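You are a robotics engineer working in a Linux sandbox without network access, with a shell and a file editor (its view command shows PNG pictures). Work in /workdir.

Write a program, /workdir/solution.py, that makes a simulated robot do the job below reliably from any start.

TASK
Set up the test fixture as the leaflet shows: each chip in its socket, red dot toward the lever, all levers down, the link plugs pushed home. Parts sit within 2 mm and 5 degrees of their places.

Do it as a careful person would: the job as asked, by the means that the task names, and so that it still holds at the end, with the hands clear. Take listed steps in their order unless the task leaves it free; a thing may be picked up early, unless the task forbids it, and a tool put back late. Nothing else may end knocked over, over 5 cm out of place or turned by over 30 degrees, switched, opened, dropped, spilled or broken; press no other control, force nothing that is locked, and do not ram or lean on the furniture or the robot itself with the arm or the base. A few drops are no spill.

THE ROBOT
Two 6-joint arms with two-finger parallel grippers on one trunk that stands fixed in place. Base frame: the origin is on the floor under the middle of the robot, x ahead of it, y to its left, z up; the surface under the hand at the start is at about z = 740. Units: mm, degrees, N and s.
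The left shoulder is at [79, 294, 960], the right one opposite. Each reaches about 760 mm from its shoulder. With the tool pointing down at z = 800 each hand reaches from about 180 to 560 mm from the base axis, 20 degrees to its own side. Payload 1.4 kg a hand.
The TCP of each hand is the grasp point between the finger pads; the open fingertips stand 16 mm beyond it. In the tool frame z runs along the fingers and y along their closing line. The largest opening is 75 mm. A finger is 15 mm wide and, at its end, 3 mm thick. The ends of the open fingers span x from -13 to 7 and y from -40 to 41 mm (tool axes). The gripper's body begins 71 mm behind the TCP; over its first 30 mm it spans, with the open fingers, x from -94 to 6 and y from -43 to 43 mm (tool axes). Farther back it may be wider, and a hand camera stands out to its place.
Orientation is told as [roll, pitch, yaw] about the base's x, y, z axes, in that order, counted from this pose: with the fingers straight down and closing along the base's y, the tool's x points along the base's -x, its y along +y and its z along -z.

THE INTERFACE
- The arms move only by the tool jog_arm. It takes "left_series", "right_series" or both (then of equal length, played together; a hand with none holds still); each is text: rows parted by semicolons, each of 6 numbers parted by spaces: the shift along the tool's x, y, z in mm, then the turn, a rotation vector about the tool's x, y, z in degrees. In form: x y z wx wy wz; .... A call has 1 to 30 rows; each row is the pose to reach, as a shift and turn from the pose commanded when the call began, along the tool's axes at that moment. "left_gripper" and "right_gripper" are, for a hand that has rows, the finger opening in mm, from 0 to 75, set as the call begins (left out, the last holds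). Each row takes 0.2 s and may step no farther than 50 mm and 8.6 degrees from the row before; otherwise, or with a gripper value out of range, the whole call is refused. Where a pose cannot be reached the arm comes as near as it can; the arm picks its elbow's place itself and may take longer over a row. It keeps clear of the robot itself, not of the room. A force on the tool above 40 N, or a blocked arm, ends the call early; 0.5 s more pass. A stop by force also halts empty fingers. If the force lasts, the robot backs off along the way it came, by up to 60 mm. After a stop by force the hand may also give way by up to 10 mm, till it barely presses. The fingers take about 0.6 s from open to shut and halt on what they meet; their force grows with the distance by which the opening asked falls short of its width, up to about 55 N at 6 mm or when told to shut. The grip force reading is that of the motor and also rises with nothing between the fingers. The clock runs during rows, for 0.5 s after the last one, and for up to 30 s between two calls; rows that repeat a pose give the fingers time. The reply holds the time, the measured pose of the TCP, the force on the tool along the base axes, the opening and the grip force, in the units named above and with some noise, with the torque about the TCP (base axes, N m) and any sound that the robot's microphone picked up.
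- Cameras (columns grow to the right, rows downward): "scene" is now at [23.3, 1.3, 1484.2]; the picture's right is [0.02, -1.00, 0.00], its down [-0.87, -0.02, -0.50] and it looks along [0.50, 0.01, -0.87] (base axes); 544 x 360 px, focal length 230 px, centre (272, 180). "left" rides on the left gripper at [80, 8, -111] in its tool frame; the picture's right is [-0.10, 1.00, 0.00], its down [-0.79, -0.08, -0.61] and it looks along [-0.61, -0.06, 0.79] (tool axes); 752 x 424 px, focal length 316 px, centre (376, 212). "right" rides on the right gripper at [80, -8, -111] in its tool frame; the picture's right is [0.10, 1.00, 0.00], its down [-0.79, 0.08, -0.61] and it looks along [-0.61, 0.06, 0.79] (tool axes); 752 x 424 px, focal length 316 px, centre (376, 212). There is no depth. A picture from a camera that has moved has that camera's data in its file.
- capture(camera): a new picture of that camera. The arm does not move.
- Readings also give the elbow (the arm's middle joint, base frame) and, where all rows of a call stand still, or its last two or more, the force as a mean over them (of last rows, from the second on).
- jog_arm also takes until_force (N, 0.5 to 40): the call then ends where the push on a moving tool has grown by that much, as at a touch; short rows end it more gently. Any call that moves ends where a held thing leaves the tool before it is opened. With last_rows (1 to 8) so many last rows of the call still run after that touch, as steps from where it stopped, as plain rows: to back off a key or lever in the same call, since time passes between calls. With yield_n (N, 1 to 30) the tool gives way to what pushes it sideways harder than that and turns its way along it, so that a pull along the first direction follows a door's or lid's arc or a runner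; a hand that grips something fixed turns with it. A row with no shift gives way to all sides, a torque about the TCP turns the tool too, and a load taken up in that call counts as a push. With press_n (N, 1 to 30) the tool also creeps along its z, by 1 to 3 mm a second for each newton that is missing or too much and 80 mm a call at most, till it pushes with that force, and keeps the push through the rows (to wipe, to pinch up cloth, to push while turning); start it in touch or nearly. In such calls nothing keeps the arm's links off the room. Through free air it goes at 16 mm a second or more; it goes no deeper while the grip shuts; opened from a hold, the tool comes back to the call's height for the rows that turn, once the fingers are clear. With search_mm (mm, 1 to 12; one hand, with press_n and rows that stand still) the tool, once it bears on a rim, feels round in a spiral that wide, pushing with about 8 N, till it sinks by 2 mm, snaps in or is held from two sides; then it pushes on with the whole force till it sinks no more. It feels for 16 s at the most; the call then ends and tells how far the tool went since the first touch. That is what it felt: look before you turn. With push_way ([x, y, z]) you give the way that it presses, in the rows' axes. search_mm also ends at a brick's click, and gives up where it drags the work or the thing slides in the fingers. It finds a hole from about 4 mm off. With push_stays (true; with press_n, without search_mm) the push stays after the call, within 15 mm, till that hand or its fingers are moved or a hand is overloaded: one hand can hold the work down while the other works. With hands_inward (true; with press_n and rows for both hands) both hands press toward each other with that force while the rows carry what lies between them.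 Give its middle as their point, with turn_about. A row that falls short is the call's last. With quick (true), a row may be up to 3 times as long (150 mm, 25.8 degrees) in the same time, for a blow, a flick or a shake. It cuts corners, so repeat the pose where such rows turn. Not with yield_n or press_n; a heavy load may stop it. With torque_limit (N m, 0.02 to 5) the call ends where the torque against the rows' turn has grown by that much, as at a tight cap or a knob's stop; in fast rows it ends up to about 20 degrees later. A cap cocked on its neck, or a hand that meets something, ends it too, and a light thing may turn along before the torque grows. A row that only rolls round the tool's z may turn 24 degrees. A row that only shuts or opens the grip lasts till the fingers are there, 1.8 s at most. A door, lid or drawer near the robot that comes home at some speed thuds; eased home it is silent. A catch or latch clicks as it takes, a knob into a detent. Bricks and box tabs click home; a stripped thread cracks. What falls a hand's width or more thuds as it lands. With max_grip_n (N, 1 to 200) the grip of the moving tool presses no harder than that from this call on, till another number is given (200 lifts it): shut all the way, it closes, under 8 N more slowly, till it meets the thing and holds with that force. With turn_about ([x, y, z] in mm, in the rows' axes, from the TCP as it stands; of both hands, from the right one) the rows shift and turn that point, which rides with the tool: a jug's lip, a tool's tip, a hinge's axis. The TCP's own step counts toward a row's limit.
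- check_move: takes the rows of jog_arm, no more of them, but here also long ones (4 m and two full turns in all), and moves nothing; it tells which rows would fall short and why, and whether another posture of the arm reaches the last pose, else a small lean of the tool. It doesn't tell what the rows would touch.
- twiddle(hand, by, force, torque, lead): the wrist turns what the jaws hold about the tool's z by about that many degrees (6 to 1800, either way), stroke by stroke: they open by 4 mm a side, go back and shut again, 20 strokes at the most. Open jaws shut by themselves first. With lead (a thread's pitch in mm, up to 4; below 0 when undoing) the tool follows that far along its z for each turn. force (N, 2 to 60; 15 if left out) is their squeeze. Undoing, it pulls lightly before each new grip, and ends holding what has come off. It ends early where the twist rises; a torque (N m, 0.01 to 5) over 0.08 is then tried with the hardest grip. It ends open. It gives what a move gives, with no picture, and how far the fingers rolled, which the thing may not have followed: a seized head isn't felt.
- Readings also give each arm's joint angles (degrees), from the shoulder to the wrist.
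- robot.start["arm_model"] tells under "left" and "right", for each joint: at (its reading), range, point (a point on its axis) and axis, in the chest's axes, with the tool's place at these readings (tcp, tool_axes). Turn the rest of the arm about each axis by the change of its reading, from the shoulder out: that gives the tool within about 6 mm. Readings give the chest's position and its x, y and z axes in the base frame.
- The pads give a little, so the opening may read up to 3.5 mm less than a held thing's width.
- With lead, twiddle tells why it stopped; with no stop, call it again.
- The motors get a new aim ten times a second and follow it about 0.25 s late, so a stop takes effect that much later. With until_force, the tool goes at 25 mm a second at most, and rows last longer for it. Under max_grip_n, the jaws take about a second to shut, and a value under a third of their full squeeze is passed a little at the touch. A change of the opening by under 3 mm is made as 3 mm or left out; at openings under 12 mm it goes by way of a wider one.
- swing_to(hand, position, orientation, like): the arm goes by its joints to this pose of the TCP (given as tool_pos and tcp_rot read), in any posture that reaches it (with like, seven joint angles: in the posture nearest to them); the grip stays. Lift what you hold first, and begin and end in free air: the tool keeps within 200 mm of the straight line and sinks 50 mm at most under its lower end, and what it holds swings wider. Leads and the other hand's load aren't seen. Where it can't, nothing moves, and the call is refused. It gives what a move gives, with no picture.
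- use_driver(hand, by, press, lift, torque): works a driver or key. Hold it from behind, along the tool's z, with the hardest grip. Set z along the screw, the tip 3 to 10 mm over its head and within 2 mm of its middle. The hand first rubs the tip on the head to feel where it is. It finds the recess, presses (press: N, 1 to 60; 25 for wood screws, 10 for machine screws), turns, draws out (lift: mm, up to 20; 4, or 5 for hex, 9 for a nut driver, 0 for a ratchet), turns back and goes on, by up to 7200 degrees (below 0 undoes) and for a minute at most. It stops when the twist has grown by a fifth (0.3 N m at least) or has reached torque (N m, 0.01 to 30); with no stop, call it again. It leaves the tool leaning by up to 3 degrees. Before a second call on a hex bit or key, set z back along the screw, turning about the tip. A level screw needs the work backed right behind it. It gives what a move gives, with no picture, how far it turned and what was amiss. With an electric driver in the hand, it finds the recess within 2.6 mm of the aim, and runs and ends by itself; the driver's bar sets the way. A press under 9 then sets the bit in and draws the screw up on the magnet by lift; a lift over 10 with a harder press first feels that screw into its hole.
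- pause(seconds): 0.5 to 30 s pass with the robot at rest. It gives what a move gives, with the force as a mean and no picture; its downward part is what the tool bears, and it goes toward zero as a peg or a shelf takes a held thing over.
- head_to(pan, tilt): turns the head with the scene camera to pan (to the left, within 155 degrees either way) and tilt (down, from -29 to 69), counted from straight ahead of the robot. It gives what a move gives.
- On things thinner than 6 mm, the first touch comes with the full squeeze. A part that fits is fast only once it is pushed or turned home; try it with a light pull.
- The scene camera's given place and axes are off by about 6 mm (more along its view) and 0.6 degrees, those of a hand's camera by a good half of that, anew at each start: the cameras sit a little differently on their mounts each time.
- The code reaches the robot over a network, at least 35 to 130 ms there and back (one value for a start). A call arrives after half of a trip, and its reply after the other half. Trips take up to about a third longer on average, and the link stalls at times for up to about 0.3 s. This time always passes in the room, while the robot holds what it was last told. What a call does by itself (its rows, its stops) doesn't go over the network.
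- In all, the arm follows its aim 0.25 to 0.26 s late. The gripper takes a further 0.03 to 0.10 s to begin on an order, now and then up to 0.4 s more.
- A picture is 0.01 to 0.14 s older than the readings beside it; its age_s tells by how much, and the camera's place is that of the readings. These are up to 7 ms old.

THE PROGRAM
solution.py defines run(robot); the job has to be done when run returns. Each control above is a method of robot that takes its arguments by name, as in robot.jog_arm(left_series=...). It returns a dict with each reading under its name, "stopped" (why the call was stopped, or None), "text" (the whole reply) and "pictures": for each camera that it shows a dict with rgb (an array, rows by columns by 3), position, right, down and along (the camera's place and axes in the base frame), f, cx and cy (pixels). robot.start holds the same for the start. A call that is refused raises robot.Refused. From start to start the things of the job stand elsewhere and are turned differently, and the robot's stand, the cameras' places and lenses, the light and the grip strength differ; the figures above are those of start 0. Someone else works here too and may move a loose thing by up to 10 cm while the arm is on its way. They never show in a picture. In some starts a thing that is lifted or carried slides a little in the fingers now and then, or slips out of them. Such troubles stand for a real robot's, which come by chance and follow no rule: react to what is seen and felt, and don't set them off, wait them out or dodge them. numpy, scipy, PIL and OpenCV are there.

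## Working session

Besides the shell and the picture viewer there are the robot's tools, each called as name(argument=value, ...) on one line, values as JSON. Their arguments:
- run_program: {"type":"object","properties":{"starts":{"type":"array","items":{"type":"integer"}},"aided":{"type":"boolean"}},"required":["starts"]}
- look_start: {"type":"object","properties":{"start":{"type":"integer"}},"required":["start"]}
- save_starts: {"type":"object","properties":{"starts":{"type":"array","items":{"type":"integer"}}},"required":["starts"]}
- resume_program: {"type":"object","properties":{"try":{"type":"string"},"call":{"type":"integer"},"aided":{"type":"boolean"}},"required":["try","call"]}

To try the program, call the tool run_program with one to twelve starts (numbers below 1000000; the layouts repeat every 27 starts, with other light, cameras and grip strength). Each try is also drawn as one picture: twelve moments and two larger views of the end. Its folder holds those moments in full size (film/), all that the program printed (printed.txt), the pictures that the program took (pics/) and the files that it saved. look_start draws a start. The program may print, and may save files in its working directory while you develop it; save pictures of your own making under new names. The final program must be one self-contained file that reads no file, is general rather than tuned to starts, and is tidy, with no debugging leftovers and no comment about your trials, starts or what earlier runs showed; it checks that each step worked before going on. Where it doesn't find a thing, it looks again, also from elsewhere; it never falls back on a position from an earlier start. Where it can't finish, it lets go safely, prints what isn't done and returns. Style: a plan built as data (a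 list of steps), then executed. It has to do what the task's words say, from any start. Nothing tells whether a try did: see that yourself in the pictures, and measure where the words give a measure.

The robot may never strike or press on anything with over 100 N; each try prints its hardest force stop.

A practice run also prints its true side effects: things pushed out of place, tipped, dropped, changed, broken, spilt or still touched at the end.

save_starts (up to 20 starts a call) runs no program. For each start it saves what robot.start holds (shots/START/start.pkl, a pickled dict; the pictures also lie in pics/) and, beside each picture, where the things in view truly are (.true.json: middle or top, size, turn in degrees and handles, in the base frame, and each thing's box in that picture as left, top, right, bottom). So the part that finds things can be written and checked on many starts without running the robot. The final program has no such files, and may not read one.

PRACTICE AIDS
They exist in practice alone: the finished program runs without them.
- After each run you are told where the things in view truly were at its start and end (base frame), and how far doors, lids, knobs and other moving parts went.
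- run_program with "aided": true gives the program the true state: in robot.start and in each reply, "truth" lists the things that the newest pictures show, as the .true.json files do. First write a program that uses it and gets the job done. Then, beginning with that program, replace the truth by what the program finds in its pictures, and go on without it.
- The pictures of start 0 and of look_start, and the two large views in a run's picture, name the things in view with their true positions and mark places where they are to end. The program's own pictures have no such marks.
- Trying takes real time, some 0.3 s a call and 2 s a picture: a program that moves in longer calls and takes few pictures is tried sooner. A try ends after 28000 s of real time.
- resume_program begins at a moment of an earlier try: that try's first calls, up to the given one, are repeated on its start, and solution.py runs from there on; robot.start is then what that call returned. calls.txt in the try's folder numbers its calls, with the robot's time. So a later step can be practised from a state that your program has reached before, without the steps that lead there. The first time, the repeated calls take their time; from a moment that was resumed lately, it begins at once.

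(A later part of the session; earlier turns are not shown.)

run_program(starts=[308,309,310,311,312,313,314,315,316,321,322,324])

```text
start 308: the program ran to its end; ended at 1375 s after 843 calls; force stops 0; side effects: none; picture: runs/036_start308/film.png
truly, at the start (base frame, mm): white chip middle [615.0, 164.0, 755.0], turned -92.0 degrees; purple chip middle [537.0, 215.0, 755.0], turned 88.0 degrees; grey chip middle [614.0, 116.0, 755.0], turned -92.0 degrees; purple chip middle [534.0, 119.0, 755.0], turned -92.0 degrees; white chip middle [535.0, 167.0, 755.0], turned 88.0 degrees; grey chip middle [617.0, 212.0, 755.0], turned -92.0 degrees; red link plug middle [338.0, -289.0, 746.0], turned 99.0 degrees; yellow link plug middle [428.0, -516.0, 746.0], turned 35.0 degrees; blue link plug middle [367.0, -351.0, 746.0], turned 83.0 degrees; white link plug middle [509.0, -535.0, 746.0], turned -8.0 degrees; socket five lever middle [454.0, -181.0, 801.0], turned to 0.0 degrees (shut 90.0, open 0.0); socket four lever middle [454.0, -131.0, 801.0], turned to 0.0 degrees (shut 90.0, open 0.0); socket six lever middle [454.0, -231.0, 801.0], turned to 0.0 degrees (shut 90.0, open 0.0); socket three lever middle [454.0, -81.0, 801.0], turned to 0.0 degrees (shut 90.0, open 0.0); socket two lever middle [454.0, -31.0, 801.0], turned to 0.0 degrees (shut 90.0, open 0.0); socket one lever middle [454.0, 19.0, 801.0], turned to 0.0 degrees (shut 90.0, open 0.0)
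truly, at the end (base frame, mm): white chip middle [484.0, -195.0, 785.0], turned -90.0 degrees; purple chip middle [484.0, -45.0, 785.0], turned -90.0 degrees; grey chip middle [485.0, -245.0, 785.0], turned -90.0 degrees; purple chip middle [485.0, -144.0, 785.0], turned -90.0 degrees; white chip middle [484.0, 5.0, 785.0], turned -90.0 degrees; grey chip middle [484.0, -95.0, 785.0], turned -90.0 degrees; red link plug middle [565.0, 5.0, 779.0], turned 90.0 degrees; yellow link plug middle [565.0, -95.0, 779.0], turned 90.0 degrees; blue link plug middle [565.0, -145.0, 779.0], turned 90.0 degrees; white link plug middle [565.0, -245.0, 779.0], turned 90.0 degrees; socket six lever middle [434.0, -231.0, 781.0], turned to 90.0 degrees (shut 90.0, open 0.0); plug holder middle [490.0, -400.0, 751.0], turned -90.0 degrees; socket five lever middle [434.0, -181.0, 781.0], turned to 90.0 degrees (shut 90.0, open 0.0); socket four lever middle [434.0, -131.0, 781.0], turned to 90.0 degrees (shut 90.0, open 0.0); socket three lever middle [434.0, -81.0, 781.0], turned to 90.0 degrees (shut 90.0, open 0.0)
truly, parts that move: socket five lever turns from 90 (shut) to 0 (open) degrees: 0 at the start, 0 to 90 on the way, 90 at the end; socket four lever turns from 90 (shut) to 0 (open) degrees: 0 at the start, 0 to 90 on the way, 90 at the end; socket six lever turns from 90 (shut) to 0 (open) degrees: 0 at the start, 0 to 90 on the way, 90 at the end; socket three lever turns from 90 (shut) to 0 (open) degrees: 0 at the start, 0 to 90 on the way, 90 at the end; socket two lever turns from 90 (shut) to 0 (open) degrees: 0 at the start, 0 to 90 on the way, 90 at the end; socket one lever turns from 90 (shut) to 0 (open) degrees: 0 at the start, 0 to 89.8 on the way, 89.7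 at the end
The fixture is set up.

start 309: the program ran to its end; ended at 1222 s after 753 calls; force stops 0; side effects: none; picture: runs/036_start309/film.png
truly, at the start (base frame, mm): white chip middle [582.0, 294.0, 755.0], turned -104.0 degrees; purple chip middle [516.0, 360.0, 755.0], turned 76.0 degrees; grey chip middle [570.0, 247.0, 755.0], turned -104.0 degrees; purple chip middle [492.0, 267.0, 755.0], turned -104.0 degrees; white chip middle [504.0, 313.0, 755.0], turned 76.0 degrees; grey chip middle [593.0, 340.0, 755.0], turned -104.0 degrees; yellow link plug middle [343.0, -328.0, 746.0], turned 123.0 degrees; blue link plug middle [320.0, -91.0, 746.0], turned -137.0 degrees; white link plug middle [661.0, -177.0, 746.0], turned -68.0 degrees; socket five lever middle [454.0, -81.0, 801.0], turned to 0.0 degrees (shut 90.0, open 0.0); socket four lever middle [454.0, -31.0, 801.0], turned to 0.0 degrees (shut 90.0, open 0.0); socket six lever middle [454.0, -131.0, 801.0], turned to 0.0 degrees (shut 90.0, open 0.0); socket three lever middle [454.0, 19.0, 801.0], turned to 0.0 degrees (shut 90.0, open 0.0); socket two lever middle [454.0, 69.0, 801.0], turned to 0.0 degrees (shut 90.0, open 0.0); socket one lever middle [454.0, 119.0, 801.0], turned to 0.0 degrees (shut 90.0, open 0.0); plug holder middle [490.0, -300.0, 751.0], turned -90.0 degrees
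truly, at the end (base frame, mm): white chip middle [484.0, 105.0, 785.0], turned -90.0 degrees; purple chip middle [484.0, -45.0, 785.0], turned -90.0 degrees; grey chip middle [483.0, 5.0, 785.0], turned -90.0 degrees; purple chip middle [484.0, 55.0, 785.0], turned -90.0 degrees; white chip middle [485.0, -95.0, 785.0], turned -90.0 degrees; grey chip middle [484.0, -145.0, 785.0], turned -90.0 degrees; red link plug middle [565.0, 105.0, 779.0], turned 90.0 degrees; yellow link plug middle [565.0, 5.0, 779.0], turned 90.0 degrees; blue link plug middle [565.0, -45.0, 779.0], turned 90.0 degrees; white link plug middle [565.0, -145.0, 779.0], turned 90.0 degrees; plug holder middle [490.0, -300.0, 751.0], turned -90.0 degrees; chip rest middle [543.0, 303.0, 748.0], turned -104.0 degrees; socket six lever middle [434.0, -131.0, 781.0], turned to 90.0 degrees (shut 90.0, open 0.0); socket five lever middle [434.0, -81.0, 781.0], turned to 90.0 degrees (shut 90.0, open 0.0)
truly, parts that move: socket five lever turns from 90 (shut) to 0 (open) degrees: 0 at the start, 0 to 90 on the way, 90 at the end; socket four lever turns from 90 (shut) to 0 (open) degrees: 0 at the start, 0 to 90 on the way, 90 at the end; socket six lever turns from 90 (shut) to 0 (open) degrees: 0 at the start, 0 to 90 on the way, 90 at the end; socket three lever turns from 90 (shut) to 0 (open) degrees: 0 at the start, 0 to 90 on the way, 90 at the end; socket two lever turns from 90 (shut) to 0 (open) degrees: 0 at the start, 0 to 90 on the way, 90 at the end; socket one lever turns from 90 (shut) to 0 (open) degrees: 0 at the start, 0 to 90 on the way, 90 at the end
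The fixture is set up.

start 310: the program ran to its end; ended at 1229 s after 738 calls; force stops 0; side effects: none; picture: runs/036_start310/film.png
truly, at the start (base frame, mm): white chip middle [567.0, 176.0, 755.0], turned -124.0 degrees; purple chip middle [528.0, 261.0, 755.0], turned 56.0 degrees; grey chip middle [540.0, 136.0, 755.0], turned -124.0 degrees; purple chip middle [474.0, 181.0, 755.0], turned -124.0 degrees; white chip middle [501.0, 221.0, 755.0], turned 56.0 degrees; grey chip middle [594.0, 216.0, 755.0], turned -124.0 degrees; red link plug middle [321.0, -177.0, 746.0], turned 3.0 degrees; yellow link plug middle [327.0, -497.0, 746.0], turned -118.0 degrees; blue link plug middle [583.0, -481.0, 746.0], turned -118.0 degrees; white link plug middle [436.0, -460.0, 746.0], turned -133.0 degrees; socket five lever middle [454.0, -181.0, 801.0], turned to 0.0 degrees (shut 90.0, open 0.0); socket four lever middle [454.0, -131.0, 801.0], turned to 0.0 degrees (shut 90.0, open 0.0); socket six lever middle [454.0, -231.0, 801.0], turned to 0.0 degrees (shut 90.0, open 0.0); socket three lever middle [454.0, -81.0, 801.0], turned to 0.0 degrees (shut 90.0, open 0.0); socket two lever middle [454.0, -31.0, 801.0], turned to 0.0 degrees (shut 90.0, open 0.0); socket one lever middle [454.0, 19.0, 801.0], turned to 0.0 degrees (shut 90.0, open 0.0)
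truly, at the end (base frame, mm): white chip middle [484.0, -195.0, 785.0], turned -90.0 degrees; purple chip middle [485.0, -145.0, 785.0], turned -90.0 degrees; grey chip middle [484.0, -95.0, 785.0], turned -90.0 degrees; purple chip middle [484.0, -45.0, 785.0], turned -90.0 degrees; white chip middle [484.0, 5.0, 785.0], turned -90.0 degrees; grey chip middle [484.0, -245.0, 785.0], turned -90.0 degrees; red link plug middle [565.0, 5.0, 779.0], turned 90.0 degrees; yellow link plug middle [565.0, -95.0, 779.0], turned 90.0 degrees; blue link plug middle [565.0, -145.0, 779.0], turned 90.0 degrees; white link plug middle [565.0, -245.0, 779.0], turned 90.0 degrees; socket six lever middle [434.0, -231.0, 781.0], turned to 90.0 degrees (shut 90.0, open 0.0); plug holder middle [490.0, -400.0, 751.0], turned -90.0 degrees; socket five lever middle [434.0, -181.0, 781.0], turned to 90.0 degrees (shut 90.0, open 0.0); socket four lever middle [434.0, -131.0, 781.0], turned to 90.0 degrees (shut 90.0, open 0.0); chip rest middle [531.0, 196.0, 748.0], turned -124.0 degrees
truly, parts that move: socket five lever turns from 90 (shut) to 0 (open) degrees: 0 at the start, 0 to 90 on the way, 90 at the end; socket four lever turns from 90 (shut) to 0 (open) degrees: 0 at the start, 0 to 90 on the way, 90 at the end; socket six lever turns from 90 (shut) to 0 (open) degrees: 0 at the start, 0 to 90 on the way, 90 at the end; socket three lever turns from 90 (shut) to 0 (open) degrees: 0 at the start, 0 to 90 on the way, 90 at the end; socket two lever turns from 90 (shut) to 0 (open) degrees: 0 at the start, 0 to 90 on the way, 90 at the end; socket one lever turns from 90 (shut) to 0 (open) degrees: 0 at the start, 0 to 90 on the way, 90 at the end
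The fixture is set up.

start 311: the program ran to its end; ended at 1205 s after 747 calls; force stops 0; side effects: none; picture: runs/036_start311/film.png
truly, at the start (base frame, mm): white chip middle [500.0, 262.0, 755.0], turned -82.0 degrees; purple chip middle [414.0, 298.0, 755.0], turned 98.0 degrees; grey chip middle [507.0, 214.0, 755.0], turned -82.0 degrees; purple chip middle [427.0, 203.0, 755.0], turned -82.0 degrees; white chip middle [421.0, 251.0, 755.0], turned 98.0 degrees; grey chip middle [493.0, 309.0, 755.0], turned -82.0 degrees; red link plug middle [668.0, -227.0, 746.0], turned -48.0 degrees; yellow link plug middle [373.0, -130.0, 746.0], turned 121.0 degrees; blue link plug middle [358.0, -226.0, 746.0], turned -144.0 degrees; white link plug middle [324.0, -312.0, 746.0], turned 56.0 degrees; socket five lever middle [454.0, -81.0, 801.0], turned to 0.0 degrees (shut 90.0, open 0.0); socket four lever middle [454.0, -31.0, 801.0], turned to 0.0 degrees (shut 90.0, open 0.0); socket six lever middle [454.0, -131.0, 801.0], turned to 0.0 degrees (shut 90.0, open 0.0); socket three lever middle [454.0, 19.0, 801.0], turned to 0.0 degrees (shut 90.0, open 0.0); socket two lever middle [454.0, 69.0, 801.0], turned to 0.0 degrees (shut 90.0, open 0.0); socket one lever middle [454.0, 119.0, 801.0], turned to 0.0 degrees (shut 90.0, open 0.0)
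truly, at the end (base frame, mm): white chip middle [484.0, 105.0, 785.0], turned -90.0 degrees; purple chip middle [485.0, -44.0, 785.0], turned -90.0 degrees; grey chip middle [484.0, -145.0, 785.0], turned -90.0 degrees; purple chip middle [485.0, 55.0, 785.0], turned -90.0 degrees; white chip middle [484.0, -95.0, 785.0], turned -89.0 degrees; grey chip middle [484.0, 5.0, 785.0], turned -90.0 degrees; red link plug middle [565.0, 105.0, 779.0], turned 90.0 degrees; yellow link plug middle [565.0, 5.0, 779.0], turned 90.0 degrees; blue link plug middle [565.0, -45.0, 779.0], turned 90.0 degrees; white link plug middle [565.0, -145.0, 779.0], turned 90.0 degrees; chip rest middle [460.0, 257.0, 748.0], turned -82.0 degrees; plug holder middle [490.0, -300.0, 751.0], turned -90.0 degrees; socket six lever middle [434.0, -131.0, 781.0], turned to 89.7 degrees (shut 90.0, open 0.0); socket five lever middle [434.0, -81.0, 781.0], turned to 89.9 degrees (shut 90.0, open 0.0)
truly, parts that move: socket five lever turns from 90 (shut) to 0 (open) degrees: 0 at the start, 0 to 90 on the way, 89.9 at the end; socket four lever turns from 90 (shut) to 0 (open) degrees: 0 at the start, 0 to 90 on the way, 90 at the end; socket six lever turns from 90 (shut) to 0 (open) degrees: 0 at the start, 0 to 89.8 on the way, 89.7 at the end; socket three lever turns from 90 (shut) to 0 (open) degrees: 0 at the start, 0 to 90 on the way, 90 at the end; socket two lever turns from 90 (shut) to 0 (open) degrees: 0 at the start, 0 to 90 on the way, 90 at the end; socket one lever turns from 90 (shut) to 0 (open) degrees: 0 at the start, 0 to 90 on the way, 90 at the end
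The fixture is set up.

start 312: the program ran to its end; ended at 1912 s after 1056 calls; force stops 1, the hardest at 81 N; side effects: none; picture: runs/036_start312/film.png
truly, at the start (base frame, mm): white chip middle [601.0, 167.0, 755.0], turned -106.0 degrees; purple chip middle [537.0, 235.0, 755.0], turned 74.0 degrees; grey chip middle [588.0, 121.0, 755.0], turned -106.0 degrees; purple chip middle [511.0, 143.0, 755.0], turned -106.0 degrees; white chip middle [524.0, 189.0, 755.0], turned 74.0 degrees; grey chip middle [614.0, 213.0, 755.0], turned -106.0 degrees; red link plug middle [397.0, -337.0, 746.0], turned -63.0 degrees; yellow link plug middle [678.0, -332.0, 746.0], turned -113.0 degrees; blue link plug middle [734.0, -424.0, 746.0], turned -10.0 degrees; white link plug middle [616.0, -299.0, 746.0], turned 163.0 degrees; plug holder middle [490.0, -400.0, 751.0], turned -90.0 degrees; socket six lever middle [454.0, -231.0, 801.0], turned to 0.0 degrees (shut 90.0, open 0.0); socket five lever middle [454.0, -181.0, 801.0], turned to 0.0 degrees (shut 90.0, open 0.0); socket four lever middle [454.0, -131.0, 801.0], turned to 0.0 degrees (shut 90.0, open 0.0); chip rest middle [563.0, 178.0, 748.0], turned -106.0 degrees
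truly, at the end (base frame, mm): white chip middle [485.0, -194.0, 785.0], turned -90.0 degrees; purple chip middle [484.0, -145.0, 785.0], turned -90.0 degrees; grey chip middle [484.0, -95.0, 785.0], turned -90.0 degrees; purple chip middle [484.0, -44.0, 785.0], turned -90.0 degrees; white chip middle [484.0, 5.0, 785.0], turned -90.0 degrees; grey chip middle [485.0, -245.0, 785.0], turned -90.0 degrees; red link plug middle [565.0, 5.0, 779.0], turned 90.0 degrees; yellow link plug middle [565.0, -95.0, 779.0], turned 90.0 degrees; blue link plug middle [565.0, -145.0, 779.0], turned 90.0 degrees; white link plug middle [565.0, -245.0, 779.0], turned 90.0 degrees; socket six lever middle [434.0, -231.0, 781.0], turned to 90.0 degrees (shut 90.0, open 0.0); plug holder middle [490.0, -400.0, 751.0], turned -90.0 degrees; socket five lever middle [434.0, -181.0, 781.0], turned to 90.0 degrees (shut 90.0, open 0.0); socket four lever middle [434.0, -131.0, 781.0], turned to 90.0 degrees (shut 90.0, open 0.0); socket three lever middle [434.0, -81.0, 781.0], turned to 90.0 degrees (shut 90.0, open 0.0); chip rest middle [562.0, 178.0, 748.0], turned -106.0 degrees
truly, parts that move: socket six lever turns from 90 (shut) to 0 (open) degrees: 0 at the start, 0 to 90 on the way, 90 at the end; socket five lever turns from 90 (shut) to 0 (open) degrees: 0 at the start, 0 to 90 on the way, 90 at the end; socket four lever turns from 90 (shut) to 0 (open) degrees: 0 at the start, 0 to 90 on the way, 90 at the end; socket three lever turns from 90 (shut) to 0 (open) degrees: 0 at the start, 0 to 90 on the way, 90 at the end; socket two lever turns from 90 (shut) to 0 (open) degrees: 0 at the start, 0 to 90 on the way, 90 at the end; socket one lever turns from 90 (shut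) to 0 (open) degrees: 0 at the start, 0 to 90 on the way, 90 at the end
The fixture is set up.

start 313: the program ran to its end; ended at 1213 s after 767 calls; force stops 0; side effects: none; picture: runs/036_start313/film.png
truly, at the start (base frame, mm): white chip middle [581.0, 314.0, 755.0], turned -76.0 degrees; purple chip middle [492.0, 341.0, 755.0], turned 104.0 degrees; grey chip middle [593.0, 268.0, 755.0], turned -76.0 degrees; purple chip middle [515.0, 248.0, 755.0], turned -76.0 degrees; white chip middle [503.0, 295.0, 755.0], turned 104.0 degrees; grey chip middle [569.0, 361.0, 755.0], turned -76.0 degrees; red link plug middle [352.0, -134.0, 746.0], turned -153.0 degrees; yellow link plug middle [362.0, -66.0, 746.0], turned -145.0 degrees; blue link plug middle [574.0, -241.0, 746.0], turned -143.0 degrees; white link plug middle [331.0, -319.0, 750.0], turned -49.0 degrees; socket five lever middle [454.0, -81.0, 801.0], turned to 0.0 degrees (shut 90.0, open 0.0); socket four lever middle [454.0, -31.0, 801.0], turned to 0.0 degrees (shut 90.0, open 0.0); socket six lever middle [454.0, -131.0, 801.0], turned to 0.0 degrees (shut 90.0, open 0.0); socket three lever middle [454.0, 19.0, 801.0], turned to 0.0 degrees (shut 90.0, open 0.0); socket two lever middle [454.0, 69.0, 801.0], turned to 0.0 degrees (shut 90.0, open 0.0); socket one lever middle [454.0, 119.0, 801.0], turned to 0.0 degrees (shut 90.0, open 0.0)
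truly, at the end (base frame, mm): white chip middle [485.0, 105.0, 785.0], turned -90.0 degrees; purple chip middle [484.0, -45.0, 785.0], turned -91.0 degrees; grey chip middle [484.0, 5.0, 785.0], turned -90.0 degrees; purple chip middle [484.0, 55.0, 785.0], turned -90.0 degrees; white chip middle [485.0, -94.0, 785.0], turned -90.0 degrees; grey chip middle [484.0, -145.0, 785.0], turned -89.0 degrees; red link plug middle [565.0, 105.0, 779.0], turned 90.0 degrees; yellow link plug middle [565.0, 5.0, 779.0], turned 90.0 degrees; blue link plug middle [565.0, -45.0, 779.0], turned 90.0 degrees; white link plug middle [565.0, -145.0, 779.0], turned 90.0 degrees; plug holder middle [407.0, -304.0, 751.0], turned -51.0 degrees; chip rest middle [541.0, 306.0, 748.0], turned -76.0 degrees; socket six lever middle [434.0, -131.0, 781.0], turned to 90.0 degrees (shut 90.0, open 0.0)
truly, parts that move: socket five lever turns from 90 (shut) to 0 (open) degrees: 0 at the start, 0 to 88.4 on the way, 88.4 at the end; socket four lever turns from 90 (shut) to 0 (open) degrees: 0 at the start, 0 to 90 on the way, 90 at the end; socket six lever turns from 90 (shut) to 0 (open) degrees: 0 at the start, 0 to 90 on the way, 90 at the end; socket three lever turns from 90 (shut) to 0 (open) degrees: 0 at the start, 0 to 90 on the way, 90 at the end; socket two lever turns from 90 (shut) to 0 (open) degrees: 0 at the start, 0 to 90 on the way, 90 at the end; socket one lever turns from 90 (shut) to 0 (open) degrees: 0 at the start, 0 to 90 on the way, 90 at the end
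The fixture is set up.

start 314: the program ran to its end; ended at 1208 s after 728 calls; force stops 0; side effects: none; picture: runs/036_start314/film.png
truly, at the start (base frame, mm): white chip middle [570.0, 200.0, 755.0], turned -77.0 degrees; purple chip middle [481.0, 229.0, 755.0], turned 103.0 degrees; grey chip middle [581.0, 153.0, 755.0], turned -77.0 degrees; purple chip middle [503.0, 135.0, 755.0], turned -77.0 degrees; white chip middle [492.0, 182.0, 755.0], turned 103.0 degrees; grey chip middle [559.0, 247.0, 755.0], turned -77.0 degrees; red link plug middle [660.0, -246.0, 746.0], turned -15.0 degrees; yellow link plug middle [330.0, -292.0, 746.0], turned -108.0 degrees; blue link plug middle [653.0, -330.0, 746.0], turned 20.0 degrees; white link plug middle [643.0, -131.0, 746.0], turned -38.0 degrees; socket four lever middle [454.0, -131.0, 801.0], turned to 0.0 degrees (shut 90.0, open 0.0); socket three lever middle [454.0, -81.0, 801.0], turned to 0.0 degrees (shut 90.0, open 0.0); socket five lever middle [454.0, -181.0, 801.0], turned to 0.0 degrees (shut 90.0, open 0.0); socket two lever middle [454.0, -31.0, 801.0], turned to 0.0 degrees (shut 90.0, open 0.0); socket one lever middle [454.0, 19.0, 801.0], turned to 0.0 degrees (shut 90.0, open 0.0); plug holder middle [490.0, -400.0, 751.0], turned -90.0 degrees
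truly, at the end (base frame, mm): white chip middle [484.0, 5.0, 785.0], turned -90.0 degrees; purple chip middle [485.0, -145.0, 785.0], turned -90.0 degrees; grey chip middle [485.0, -245.0, 785.0], turned -90.0 degrees; purple chip middle [484.0, -45.0, 785.0], turned -90.0 degrees; white chip middle [484.0, -195.0, 785.0], turned -90.0 degrees; grey chip middle [484.0, -95.0, 785.0], turned -90.0 degrees; red link plug middle [565.0, 5.0, 779.0], turned 90.0 degrees; yellow link plug middle [565.0, -95.0, 779.0], turned 90.0 degrees; blue link plug middle [565.0, -145.0, 779.0], turned 90.0 degrees; white link plug middle [565.0, -245.0, 779.0], turned 90.0 degrees; socket six lever middle [434.0, -231.0, 781.0], turned to 90.0 degrees (shut 90.0, open 0.0); plug holder middle [490.0, -400.0, 751.0], turned -90.0 degrees; socket five lever middle [434.0, -181.0, 781.0], turned to 90.0 degrees (shut 90.0, open 0.0); socket four lever middle [434.0, -131.0, 781.0], turned to 90.0 degrees (shut 90.0, open 0.0); chip rest middle [530.0, 193.0, 748.0], turned -77.0 degrees
truly, parts that move: socket four lever turns from 90 (shut) to 0 (open) degrees: 0 at the start, 0 to 90 on the way, 90 at the end; socket three lever turns from 90 (shut) to 0 (open) degrees: 0 at the start, 0 to 90 on the way, 90 at the end; socket five lever turns from 90 (shut) to 0 (open) degrees: 0 at the start, 0 to 90 on the way, 90 at the end; socket two lever turns from 90 (shut) to 0 (open) degrees: 0 at the start, 0 to 90 on the way, 90 at the end; socket one lever turns from 90 (shut) to 0 (open) degrees: 0 at the start, 0 to 90 on the way, 89.9 at the end; socket six lever turns from 90 (shut) to 0 (open) degrees: 0 at the start, 0 to 90 on the way, 90 at the end
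The fixture is set up.

start 315: the program ran to its end; ended at 1268 s after 744 calls; force stops 0; side effects: none; picture: runs/036_start315/film.png
truly, at the start (base frame, mm): white chip middle [630.0, 332.0, 755.0], turned -81.0 degrees; purple chip middle [544.0, 368.0, 755.0], turned 99.0 degrees; grey chip middle [637.0, 285.0, 755.0], turned -81.0 degrees; purple chip middle [558.0, 273.0, 755.0], turned -81.0 degrees; white chip middle [551.0, 320.0, 755.0], turned 99.0 degrees; grey chip middle [623.0, 380.0, 755.0], turned -81.0 degrees; red link plug middle [653.0, -295.0, 746.0], turned 13.0 degrees; yellow link plug middle [631.0, -7.0, 746.0], turned -36.0 degrees; blue link plug middle [331.0, -78.0, 746.0], turned -143.0 degrees; white link plug middle [438.0, -156.0, 746.0], turned -105.0 degrees; socket six lever middle [454.0, -81.0, 801.0], turned to 0.0 degrees (shut 90.0, open 0.0); socket five lever middle [454.0, -31.0, 801.0], turned to 0.0 degrees (shut 90.0, open 0.0); socket one lever middle [454.0, 169.0, 801.0], turned to 0.0 degrees (shut 90.0, open 0.0); socket four lever middle [454.0, 19.0, 801.0], turned to 0.0 degrees (shut 90.0, open 0.0); socket two lever middle [454.0, 119.0, 801.0], turned to 0.0 degrees (shut 90.0, open 0.0); socket three lever middle [454.0, 69.0, 801.0], turned to 0.0 degrees (shut 90.0, open 0.0)
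truly, at the end (base frame, mm): white chip middle [484.0, -45.0, 785.0], turned -90.0 degrees; purple chip middle [484.0, 5.0, 785.0], turned -90.0 degrees; grey chip middle [485.0, -95.0, 785.0], turned -90.0 degrees; purple chip middle [484.0, 105.0, 785.0], turned -90.0 degrees; white chip middle [485.0, 155.0, 785.0], turned -90.0 degrees; grey chip middle [485.0, 55.0, 785.0], turned -90.0 degrees; red link plug middle [565.0, 155.0, 779.0], turned 90.0 degrees; yellow link plug middle [565.0, 55.0, 779.0], turned 90.0 degrees; blue link plug middle [565.0, 5.0, 779.0], turned 90.0 degrees; white link plug middle [565.0, -95.0, 779.0], turned 90.0 degrees; plug holder middle [490.0, -250.0, 751.0], turned -90.0 degrees; chip rest middle [590.0, 327.0, 748.0], turned -82.0 degrees
truly, parts that move: socket six lever turns from 90 (shut) to 0 (open) degrees: 0 at the start, 0 to 90 on the way, 90 at the end; socket five lever turns from 90 (shut) to 0 (open) degrees: 0 at the start, 0 to 90 on the way, 90 at the end; socket one lever turns from 90 (shut) to 0 (open) degrees: 0 at the start, 0 to 90 on the way, 90 at the end; socket four lever turns from 90 (shut) to 0 (open) degrees: 0 at the start, 0 to 90 on the way, 90 at the end; socket two lever turns from 90 (shut) to 0 (open) degrees: 0 at the start, 0 to 90 on the way, 90 at the end; socket three lever turns from 90 (shut) to 0 (open) degrees: 0 at the start, 0 to 89.5 on the way, 89.4 at the end
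The fixture is set up.

start 316: the program ran to its end; ended at 1221 s after 744 calls; force stops 0; side effects: none; picture: runs/036_start316/film.png
truly, at the start (base frame, mm): white chip middle [544.0, 115.0, 755.0], turned -92.0 degrees; purple chip middle [466.0, 166.0, 755.0], turned 88.0 degrees; grey chip middle [542.0, 67.0, 755.0], turned -92.0 degrees; purple chip middle [462.0, 70.0, 755.0], turned -92.0 degrees; white chip middle [464.0, 118.0, 755.0], turned 88.0 degrees; grey chip middle [546.0, 163.0, 755.0], turned -92.0 degrees; red link plug middle [630.0, -219.0, 746.0], turned -99.0 degrees; yellow link plug middle [629.0, -368.0, 746.0], turned 77.0 degrees; blue link plug middle [364.0, -273.0, 746.0], turned -93.0 degrees; white link plug middle [417.0, -430.0, 747.0], turned -153.0 degrees; socket three lever middle [454.0, -131.0, 801.0], turned to 0.0 degrees (shut 90.0, open 0.0); socket four lever middle [454.0, -181.0, 801.0], turned to 0.0 degrees (shut 90.0, open 0.0); socket two lever middle [454.0, -81.0, 801.0], turned to 0.0 degrees (shut 90.0, open 0.0); socket one lever middle [454.0, -31.0, 801.0], turned to 0.0 degrees (shut 90.0, open 0.0); socket six lever middle [454.0, -281.0, 801.0], turned to 0.0 degrees (shut 90.0, open 0.0); chip rest middle [504.0, 117.0, 748.0], turned -92.0 degrees
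truly, at the end (base frame, mm): white chip middle [484.0, -45.0, 785.0], turned -90.0 degrees; purple chip middle [485.0, -195.0, 785.0], turned -90.0 degrees; grey chip middle [485.0, -295.0, 785.0], turned -90.0 degrees; purple chip middle [484.0, -95.0, 785.0], turned -90.0 degrees; white chip middle [484.0, -245.0, 785.0], turned -90.0 degrees; grey chip middle [484.0, -145.0, 785.0], turned -91.0 degrees; red link plug middle [565.0, -45.0, 779.0], turned 90.0 degrees; yellow link plug middle [565.0, -145.0, 779.0], turned 90.0 degrees; blue link plug middle [565.0, -195.0, 779.0], turned 90.0 degrees; white link plug middle [565.0, -295.0, 779.0], turned 90.0 degrees; socket six lever middle [434.0, -281.0, 781.0], turned to 90.0 degrees (shut 90.0, open 0.0); plug holder middle [446.0, -482.0, 751.0], turned -99.0 degrees; socket five lever middle [434.0, -231.0, 781.0], turned to 90.0 degrees (shut 90.0, open 0.0); socket four lever middle [434.0, -181.0, 781.0], turned to 90.0 degrees (shut 90.0, open 0.0); socket three lever middle [434.0, -131.0, 781.0], turned to 90.0 degrees (shut 90.0, open 0.0); socket two lever middle [434.0, -81.0, 781.0], turned to 90.0 degrees (shut 90.0, open 0.0)
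truly, parts that move: socket three lever turns from 90 (shut) to 0 (open) degrees: 0 at the start, 0 to 90 on the way, 90 at the end; socket four lever turns from 90 (shut) to 0 (open) degrees: 0 at the start, 0 to 90 on the way, 90 at the end; socket two lever turns from 90 (shut) to 0 (open) degrees: 0 at the start, 0 to 90 on the way, 90 at the end; socket one lever turns from 90 (shut) to 0 (open) degrees: 0 at the start, 0 to 90 on the way, 90 at the end; socket six lever turns from 90 (shut) to 0 (open) degrees: 0 at the start, 0 to 90 on the way, 90 at the end; socket five lever turns from 90 (shut) to 0 (open) degrees: 0 at the start, 0 to 90 on the way, 90 at the end
The fixture is set up.

start 321: the program ran to its end; ended at 1115 s after 705 calls; force stops 0; side effects: none; picture: runs/036_start321/film.png
truly, at the start (base frame, mm): white chip middle [499.0, 463.0, 755.0], turned -86.0 degrees; purple chip middle [415.0, 505.0, 755.0], turned 94.0 degrees; grey chip middle [502.0, 415.0, 755.0], turned -86.0 degrees; purple chip middle [423.0, 409.0, 755.0], turned -86.0 degrees; white chip middle [419.0, 457.0, 755.0], turned 94.0 degrees; grey chip middle [495.0, 511.0, 755.0], turned -86.0 degrees; red link plug middle [475.0, -243.0, 746.0], turned 38.0 degrees; yellow link plug middle [366.0, -83.0, 746.0], turned 81.0 degrees; blue link plug middle [622.0, -102.0, 746.0], turned -110.0 degrees; white link plug middle [648.0, 53.0, 746.0], turned -14.0 degrees; socket one lever middle [454.0, 269.0, 801.0], turned to 0.0 degrees (shut 90.0, open 0.0); chip rest middle [459.0, 460.0, 748.0], turned -86.0 degrees; socket three lever middle [454.0, 169.0, 801.0], turned to 0.0 degrees (shut 90.0, open 0.0); socket four lever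 middle [454.0, 119.0, 801.0], turned to 0.0 degrees (shut 90.0, open 0.0); socket five lever middle [454.0, 69.0, 801.0], turned to 0.0 degrees (shut 90.0, open 0.0); plug holder middle [490.0, -150.0, 751.0], turned -90.0 degrees
truly, at the end (base frame, mm): white chip middle [484.0, 255.0, 785.0], turned -90.0 degrees; purple chip middle [485.0, 105.0, 785.0], turned -90.0 degrees; grey chip middle [485.0, 155.0, 785.0], turned -90.0 degrees; purple chip middle [485.0, 205.0, 785.0], turned -90.0 degrees; white chip middle [484.0, 55.0, 785.0], turned -90.0 degrees; grey chip middle [484.0, 5.0, 785.0], turned -91.0 degrees; red link plug middle [565.0, 255.0, 779.0], turned 90.0 degrees; yellow link plug middle [565.0, 155.0, 779.0], turned 90.0 degrees; blue link plug middle [565.0, 105.0, 779.0], turned 90.0 degrees; white link plug middle [565.0, 5.0, 779.0], turned 90.0 degrees; chip rest middle [459.0, 458.0, 748.0], turned -85.0 degrees; plug holder middle [490.0, -150.0, 751.0], turned -90.0 degrees
truly, parts that move: socket one lever turns from 90 (shut) to 0 (open) degrees: 0 at the start, 0 to 90 on the way, 90 at the end; socket three lever turns from 90 (shut) to 0 (open) degrees: 0 at the start, 0 to 90 on the way, 90 at the end; socket four lever turns from 90 (shut) to 0 (open) degrees: 0 at the start, 0 to 90 on the way, 90 at the end; socket five lever turns from 90 (shut) to 0 (open) degrees: 0 at the start, 0 to 90 on the way, 90 at the end; socket six lever turns from 90 (shut) to 0 (open) degrees: 0 at the start, 0 to 90 on the way, 90 at the end; socket two lever turns from 90 (shut) to 0 (open) degrees: 0 at the start, 0 to 89.8 on the way, 89.8 at the end
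The fixture is set up.

start 322: the program ran to its end; ended at 1239 s after 753 calls; force stops 0; side effects: none; picture: runs/036_start322/film.png
truly, at the start (base frame, mm): white chip middle [191.0, 548.0, 755.0], turned -16.0 degrees; purple chip middle [122.0, 485.0, 755.0], turned 164.0 degrees; grey chip middle [237.0, 534.0, 755.0], turned -16.0 degrees; purple chip middle [214.0, 458.0, 755.0], turned -16.0 degrees; white chip middle [168.0, 471.0, 755.0], turned 164.0 degrees; grey chip middle [145.0, 561.0, 755.0], turned -16.0 degrees; red link plug middle [324.0, 173.0, 746.0], turned 73.0 degrees; yellow link plug middle [663.0, 154.0, 747.0], turned -139.0 degrees; blue link plug middle [470.0, 431.0, 746.0], turned 122.0 degrees; white link plug middle [465.0, 85.0, 746.0], turned -106.0 degrees; chip rest middle [179.0, 510.0, 748.0], turned -16.0 degrees; socket six lever middle [449.0, 193.0, 801.0], turned to 0.0 degrees (shut 90.0, open 0.0); socket five lever middle [414.0, 228.0, 801.0], turned to 0.0 degrees (shut 90.0, open 0.0); socket one lever middle [273.0, 369.0, 801.0], turned to 0.0 degrees (shut 90.0, open 0.0); socket four lever middle [379.0, 263.0, 801.0], turned to 0.0 degrees (shut 90.0, open 0.0); socket three lever middle [343.0, 299.0, 801.0], turned to 0.0 degrees (shut 90.0, open 0.0)
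truly, at the end (base frame, mm): white chip middle [303.0, 381.0, 785.0], turned -45.0 degrees; purple chip middle [410.0, 275.0, 785.0], turned -45.0 degrees; grey chip middle [375.0, 310.0, 785.0], turned -45.0 degrees; purple chip middle [338.0, 346.0, 785.0], turned -44.0 degrees; white chip middle [445.0, 240.0, 785.0], turned -44.0 degrees; grey chip middle [480.0, 204.0, 785.0], turned -45.0 degrees; red link plug middle [361.0, 438.0, 779.0], turned 135.0 degrees; yellow link plug middle [431.0, 368.0, 779.0], turned 135.0 degrees; blue link plug middle [467.0, 332.0, 779.0], turned 135.0 degrees; white link plug middle [537.0, 262.0, 779.0], turned 135.0 degrees; chip rest middle [179.0, 510.0, 748.0], turned -17.0 degrees; leaflet middle [689.0, 461.0, 873.0], turned -57.0 degrees
truly, parts that move: socket six lever turns from 90 (shut) to 0 (open) degrees: 0 at the start, 0 to 90 on the way, 90 at the end; socket five lever turns from 90 (shut) to 0 (open) degrees: 0 at the start, 0 to 90 on the way, 90 at the end; socket one lever turns from 90 (shut) to 0 (open) degrees: 0 at the start, 0 to 90 on the way, 90 at the end; socket four lever turns from 90 (shut) to 0 (open) degrees: 0 at the start, 0 to 90 on the way, 90 at the end; socket three lever turns from 90 (shut) to 0 (open) degrees: 0 at the start, 0 to 90 on the way, 90 at the end; socket two lever turns from 90 (shut) to 0 (open) degrees: 0 at the start, 0 to 90 on the way, 90 at the end
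The fixture is set up.

start 324: the program ran to its end; ended at 1157 s after 727 calls; force stops 0; side effects: none; picture: runs/036_start324/film.png
truly, at the start (base frame, mm): white chip middle [497.0, 237.0, 755.0], turned -101.0 degrees; purple chip middle [428.0, 300.0, 755.0], turned 79.0 degrees; grey chip middle [488.0, 190.0, 755.0], turned -101.0 degrees; purple chip middle [409.0, 206.0, 755.0], turned -101.0 degrees; white chip middle [419.0, 253.0, 755.0], turned 79.0 degrees; grey chip middle [507.0, 285.0, 755.0], turned -101.0 degrees; red link plug middle [368.0, -70.0, 746.0], turned -13.0 degrees; yellow link plug middle [343.0, -196.0, 746.0], turned -134.0 degrees; white link plug middle [572.0, -446.0, 746.0], turned 28.0 degrees; socket four lever middle [454.0, -82.0, 801.0], turned to 0.0 degrees (shut 90.0, open 0.0); socket five lever middle [454.0, -131.0, 801.0], turned to 0.0 degrees (shut 90.0, open 0.0); socket three lever middle [454.0, -31.0, 801.0], turned to 0.0 degrees (shut 90.0, open 0.0); socket two lever middle [454.0, 19.0, 801.0], turned to 0.0 degrees (shut 90.0, open 0.0); socket one lever middle [454.0, 69.0, 801.0], turned to 0.0 degrees (shut 90.0, open 0.0); chip rest middle [458.0, 245.0, 748.0], turned -101.0 degrees; plug holder middle [490.0, -350.0, 751.0], turned -90.0 degrees
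truly, at the end (base frame, mm): white chip middle [484.0, 55.0, 785.0], turned -90.0 degrees; purple chip middle [485.0, -94.0, 785.0], turned -90.0 degrees; grey chip middle [484.0, -45.0, 785.0], turned -90.0 degrees; purple chip middle [485.0, 5.0, 785.0], turned -90.0 degrees; white chip middle [484.0, -145.0, 785.0], turned -90.0 degrees; grey chip middle [485.0, -195.0, 785.0], turned -90.0 degrees; red link plug middle [565.0, 55.0, 779.0], turned 90.0 degrees; yellow link plug middle [565.0, -45.0, 779.0], turned 90.0 degrees; blue link plug middle [565.0, -95.0, 779.0], turned 90.0 degrees; white link plug middle [565.0, -195.0, 779.0], turned 90.0 degrees; plug holder middle [490.0, -350.0, 751.0], turned -90.0 degrees; socket six lever middle [434.0, -181.0, 781.0], turned to 90.0 degrees (shut 90.0, open 0.0); chip rest middle [458.0, 246.0, 748.0], turned -101.0 degrees; socket five lever middle [434.0, -131.0, 781.0], turned to 90.0 degrees (shut 90.0, open 0.0); socket four lever middle [434.0, -82.0, 781.0], turned to 90.0 degrees (shut 90.0, open 0.0)
truly, parts that move: socket four lever turns from 90 (shut) to 0 (open) degrees: 0 at the start, 0 to 90 on the way, 90 at the end; socket five lever turns from 90 (shut) to 0 (open) degrees: 0 at the start, 0 to 90 on the way, 90 at the end; socket three lever turns from 90 (shut) to 0 (open) degrees: 0 at the start, 0 to 90 on the way, 90 at the end; socket two lever turns from 90 (shut) to 0 (open) degrees: 0 at the start, 0 to 90 on the way, 90 at the end; socket one lever turns from 90 (shut) to 0 (open) degrees: 0 at the start, 0 to 90 on the way, 90 at the end; socket six lever turns from 90 (shut) to 0 (open) degrees: 0 at the start, 0 to 90 on the way, 90 at the end
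The fixture is set up.
```

```bash
cd /workdir; ls runs/036_start312 runs/036_start312/film | head -40; ls runs/036_start312/pics | wc -l; grep -n -i "stop" runs/036_start312/calls.txt | cut -c1-400 | head; head -c 1500 runs/036_start312/calls.txt; cat runs/036_start312/printed.txt
```

```text
runs/036_start312:
calls.txt
film
film.png
pics
printed.txt
solution.py

runs/036_start312/film:
00_0s.png
01_51s.png
02_105s.png
03_179s.png
04_281s.png
05_434s.png
06_671s.png
07_826s.png
08_1024s.png
09_1270s.png
10_1567s.png
11_1912s.png
660
1 0.1 s capture
2 1.2 s swing_to
3 1.3 s capture
4 2.5 s swing_to
5 3.8 s head_to
6 4.0 s capture
7 10.0 s jog_arm
8 10.2 s capture
9 17.2 s jog_arm
10 17.3 s capture
11 23.2 s jog_arm
12 25.3 s jog_arm
13 25.4 s capture
14 30.0 s jog_arm
15 30.1 s capture
16 36.0 s jog_arm
17 38.4 s jog_arm
18 39.2 s swing_to
19 43.5 s jog_arm
20 43.6 s capture
21 47.7 s jog_arm
22 47.8 s capture
23 51.4 s jog_arm
24 51.5 s capture
25 57.1 s jog_arm
26 57.3 s capture
27 61.9 s jog_arm
28 62.0 s capture
29 65.0 s jog_arm
30 65.1 s capture
31 68.3 s jog_arm
32 68.4 s capture
33 71.9 s jog_arm
34 72.0 s capture
35 75.2 s jog_arm
36 75.3 s capture
37 78.8 s jog_arm
38 79.0 s capture
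39 82.3 s jog_arm
40 82.5 s capture
41 87.4 s jog_arm
42 87.5 s capture
43 92.9 s jog_arm
44 93.1 s capture
45 98.6 s jog_arm
46 98.7 s capture
47 105.1 s jog_arm
48 108.6 s jog_arm
49 108.7 s capture
50 114.9 s jog_arm
51 119.6 s jog_arm
52 120.4 s swing_to
53 124.9 s jog_arm
54 125.0 s capture
55 126.6 s jog_arm
56 126.7 s capture
57 128.5 s jog_arm
58 130.0 s jog_arm
59 131.5 s jog_arm
60 132.9 s jog_arm
61 135.6 s jog_arm
62 137.6 s jog_arm
63 137.8 s capture
64 143.9 s jog_arm
65 144.0 s capture
66 146.0 s jog_arm
67 147.7 s jog_arm
68 149.3 s jog_arm
69 151.4 s jog_arm
70 151.5 s capture
71 157.3 s jog_arm
72 159.3 s jog_arm
73 160.2 s swing_to
74 165.2 s jog_arm
75 167.9 s jog_arm
76 168.0 s capture
77 169.5 s jog_arm
78 169.7 s capture
79 171.4 s jog_arm
80 173.0 s jog_arm
81 174.4 s jog_arm
82 175.9 s jog_arThe fixture is set up.
```

View /workdir/runs/036_start312/film.png

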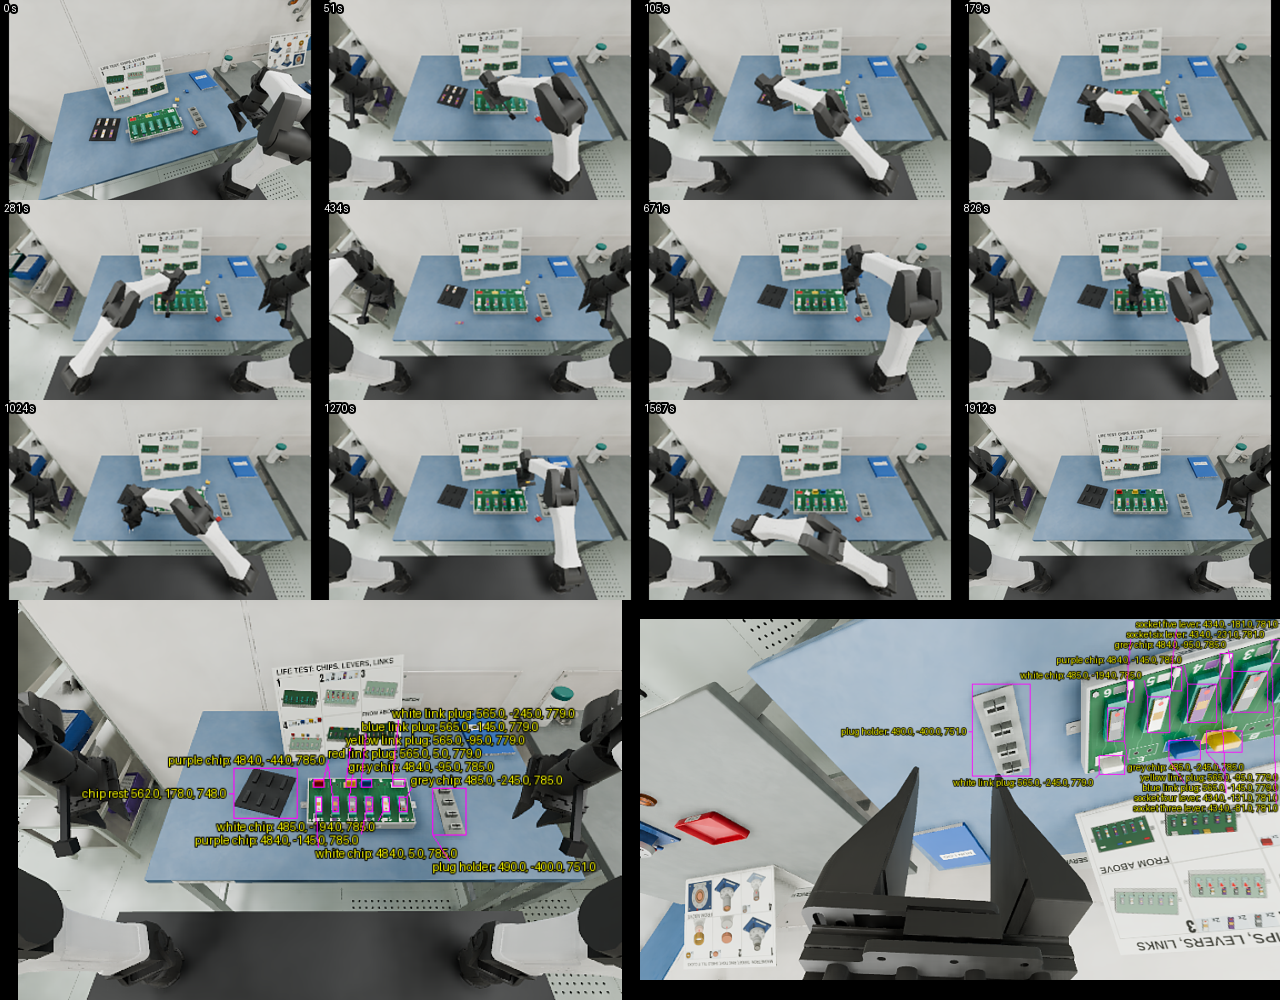

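```bash
cd /workdir && ls runs/036_start312/pics | head -6; cat runs/036_start312/pics/$(ls runs/036_start312/pics | grep json | sed -n 5p); echo; python3 - <<'E'
import json,glob,numpy as np
calls=[l.split() for l in open('runs/036_start312/calls.txt')]
caps=[c for c in calls if c[3]=='capture']
pics=sorted(glob.glob('runs/036_start312/pics/*.json'))
print(len(caps),len(pics))
print([(c[0],c[1]) for c in calls if c[3]=='swing_to'])
print(set(len(c) for c in calls))
E
```

```text
000_left.json
000_left.png
000_right.json
000_right.png
000_scene.json
000_scene.png
{"position": [160.8, -491.8, 1082.5], "right": [-0.094, 0.9956, -0.0077], "down": [0.7863, 0.0789, 0.6128], "along": [0.6107, 0.0515, -0.7901], "f": 315.9, "cx": 376.0, "cy": 212.0, "age_s": 0.11}
327 330
[('2', '1.2'), ('4', '2.5'), ('18', '39.2'), ('52', '120.4'), ('73', '160.2'), ('109', '219.8'), ('259', '437.1'), ('293', '492.4'), ('313', '530.8'), ('353', '604.8'), ('373', '643.7'), ('689', '1049.1'), ('727', '1160.2'), ('756', '1231.8'), ('797', '1320.5'), ('822', '1371.8'), ('858', '1432.3'), ('915', '1591.8'), ('932', '1650.9'), ('944', '1685.8'), ('964', '1728.5'), ('1054', '1904.6'), ('1056', '1911.5')]
{4}
```

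```bash
cd /workdir && python3 - <<'E'
import json,glob,numpy as np
calls=[l.split() for l in open('runs/036_start312/calls.txt')]
caps=[c for c in calls if c[3]=='capture']
pics=sorted(glob.glob('runs/036_start312/pics/*.json'))[3:]
for c,p in zip(caps,pics):
    if int(c[0])>590:
        j=json.load(open(p)); print(c[0],c[1],p.split('/')[-1][:-5],np.round(j['position']).astype(int).tolist(),end=' | ')
E
```

```text
594 909.4 563_right [312, -33, 918] | 596 911.0 565_right [341, -84, 925] | 598 912.7 567_right [341, -85, 901] | 600 914.3 574_right [338, -85, 901] | 602 916.0 576_right [338, -84, 901] | 604 917.8 578_right [337, -84, 901] | 606 919.4 580_right [336, -84, 901] | 608 921.1 582_right [336, -84, 901] | 610 923.0 584_right [335, -84, 902] | 612 924.6 586_right [328, -84, 902] | 614 926.3 588_right [319, -84, 896] | 616 927.9 590_right [312, -84, 884] | 618 929.6 592_right [312, -85, 876] | 623 937.0 594_right [310, -85, 874] | 625 940.1 596_right [310, -85, 873] | 627 942.4 601_right [314, -85, 918] | 630 946.9 603_right [343, -136, 926] | 632 948.7 605_right [342, -138, 900] | 634 950.3 612_right [340, -135, 900] | 636 952.0 614_right [339, -134, 900] | 638 953.7 616_right [339, -134, 900] | 640 955.3 618_right [338, -134, 900] | 642 957.0 620_right [337, -134, 901] | 644 958.7 622_right [333, -134, 902] | 646 960.3 624_right [324, -134, 899] | 648 962.0 626_right [314, -135, 887] | 650 963.6 628_right [312, -135, 877] | 652 965.3 630_right [311, -136, 874] | 657 972.7 632_right [311, -136, 873] | 660 981.0 637_right [316, -136, 919] | 663 993.4 639_right [342, -186, 923] | 666 1001.0 641_right [342, -188, 899] | 668 1002.6 646_right [340, -186, 900] | 673 1011.0 648_right [340, -186, 900] | 676 1023.9 650_right [339, -185, 900] | 681 1031.9 652_right [339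, -185, 900] | 692 1057.9 654_right [339, -185, 900] | 694 1061.2 657_right [338, -185, 901] | 696 1065.8 659_right [334, -185, 902] | 698 1071.2 661_right [326, -186, 900] | 700 1076.7 663_right [318, -186, 892] | 702 1083.2 665_right [314, -186, 882] | 705 1092.0 667_right [313, -186, 876] | 707 1097.3 669_right [313, -186, 874] | 709 1103.8 671_right [312, -186, 872] | 711 1109.3 676_right [315, -186, 917] | 713 1113.8 678_right [344, -236, 925] | 715 1120.3 680_right [343, -238, 899] | 718 1129.2 683_right [341, -238, 900] | 722 1145.7 685_right [340, -237, 900] | 724 1149.2 687_right [340, -236, 900] | 729 1166.0 689_right [338, -236, 901] | 731 1172.2 691_right [336, -236, 901] | 733 1175.7 693_right [331, -236, 900] | 735 1177.4 695_right [324, -236, 896] | 740 1185.2 697_right [318, -236, 886] | 743 1196.1 699_right [317, -236, 881] | 745 1198.0 701_right [316, -236, 879] | 758 1236.8 703_right [314, -237, 874] | 760 1239.3 705_right [314, -238, 874] | 769 1253.5 711_right [316, -236, 919] | 771 1258.9 714_right [659, -360, 949] | 774 1270.2 717_right [669, -472, 908] | 778 1280.6 720_right [593, -389, 807] | 780 1282.4 722_right [593, -394, 792] | 786 1292.3 727_right [591, -390, 792] | 789 1303.3 731_right [381, 36, 805] | 794 1311.3 736_right [382, 39, 810] | 800 1327.9 747_right [394, -371, 968] | 802 1329.5 749_right [428, -356, 967] | 804 1331.1 751_right [287, -359, 968] | 809 1338.9 753_right [442, -498, 968] | 812 1349.6 755_right [431, -221, 967] | 814 1351.5 758_right [579, -347, 971] | 824 1377.4 761_right [292, -509, 969] | 826 1379.8 763_right [291, -230, 969] | 835 1394.0 765_right [585, -506, 965] | 838 1399.1 767_right [578, -208, 969] | 840 1404.2 769_right [435, -71, 970] | 842 1408.0 771_right [306, -91, 968] | 844 1409.8 774_right [565, -79,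 959] | 846 1411.5 779_right [441, 73, 974] | 848 1413.2 781_right [301, 66, 970] | 860 1437.3 786_left [299, 216, 908] | 862 1439.1 788_left [268, 146, 910] | 866 1446.3 790_left [312, 168, 920] | 869 1454.4 792_left [312, 167, 904] | 874 1462.5 797_left [311, 166, 911] | 878 1470.2 800_left [418, -148, 820] | 880 1476.5 802_left [416, -148, 809] | 882 1481.8 816_right [444, -149, 903] | 884 1487.8 818_right [444, -148, 879] | 886 1494.8 827_right [442, -148, 899] | 888 1501.4 829_right [594, -268, 886] | 890 1506.8 833_right [601, -378, 948] | 892 1514.7 837_right [542, -280, 833] | 895 1525.0 839_right [541, -283, 817] | 898 1535.0 845_right [542, -286, 820] | 900 1540.5 848_right [333, 52, 828] | 903 1551.5 853_right [333, 54, 827] | 907 1567.5 859_left [364, 188, 921] | 909 1572.6 861_left [365, 186, 907] | 912 1581.8 863_left [366, 183, 907] | 918 1600.1 869_left [366, 183, 914] | 921 1609.7 872_left [414, -97, 819] | 923 1615.5 874_left [413, -97, 806] | 925 1624.1 884_right [445, -98, 902] | 927 1630.9 886_right [444, -99, 882] | 929 1637.5 895_right [446, -98, 904] | 934 1654.5 898_right [526, -258, 878] | 936 1661.2 900_right [545, -356, 885] | 938 1667.0 902_right [552, -412, 832] | 941 1675.6 905_right [552, -412, 829] | 946 1692.2 907_right [553, -410, 829] | 948 1694.2 909_right [552, -410, 829] | 954 1704.1 921_right [501, -264, 861] | 956 1710.7 923_right [508, -258, 854] | 961 1718.4 927_right [505, -257, 846] | 967 1735.9 930_right [253, -250, 855] | 969 1737.8 935_right [254, -254, 858] | 974 1746.1 939_right [303, -256, 968] | 977 1757.1 941_right [291, -232, 969] | 979 1759.1 943_right [285, -358, 968] | 986 1776.1 946_right [430, -222, 966] | 988 1778.5 948_right [428, -355, 964] | 996 1791.5 950_right [307, -93, 969] | 998 1795.9 952_right [422, -65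, 963] | 1000 1802.3 954_right [581, -211, 970] | 1002 1805.1 957_right [294, -509, 967] | 1004 1806.9 960_right [579, -346, 971] | 1006 1808.5 962_right [441, -498, 968] | 1010 1815.5 965_right [565, -75, 951] | 1012 1819.8 970_right [300, 66, 973] | 1017 1827.9 972_right [442, 74, 972] | 1020 1839.8 975_right [585, -508, 970] | 1022 1841.5 981_left [572, 142, 979] | 1026 1847.9 984_left [278, 308, 972] | 1029 1860.3 986_left [420, 304, 969] | 1031 1862.4 988_left [570, 298, 978] | 1038 1879.6 990_left [379, -144, 980] | 1040 1882.0 992_left [364, -112, 978] | 1052 1901.7 998_right [313, -305, 967] | 
```

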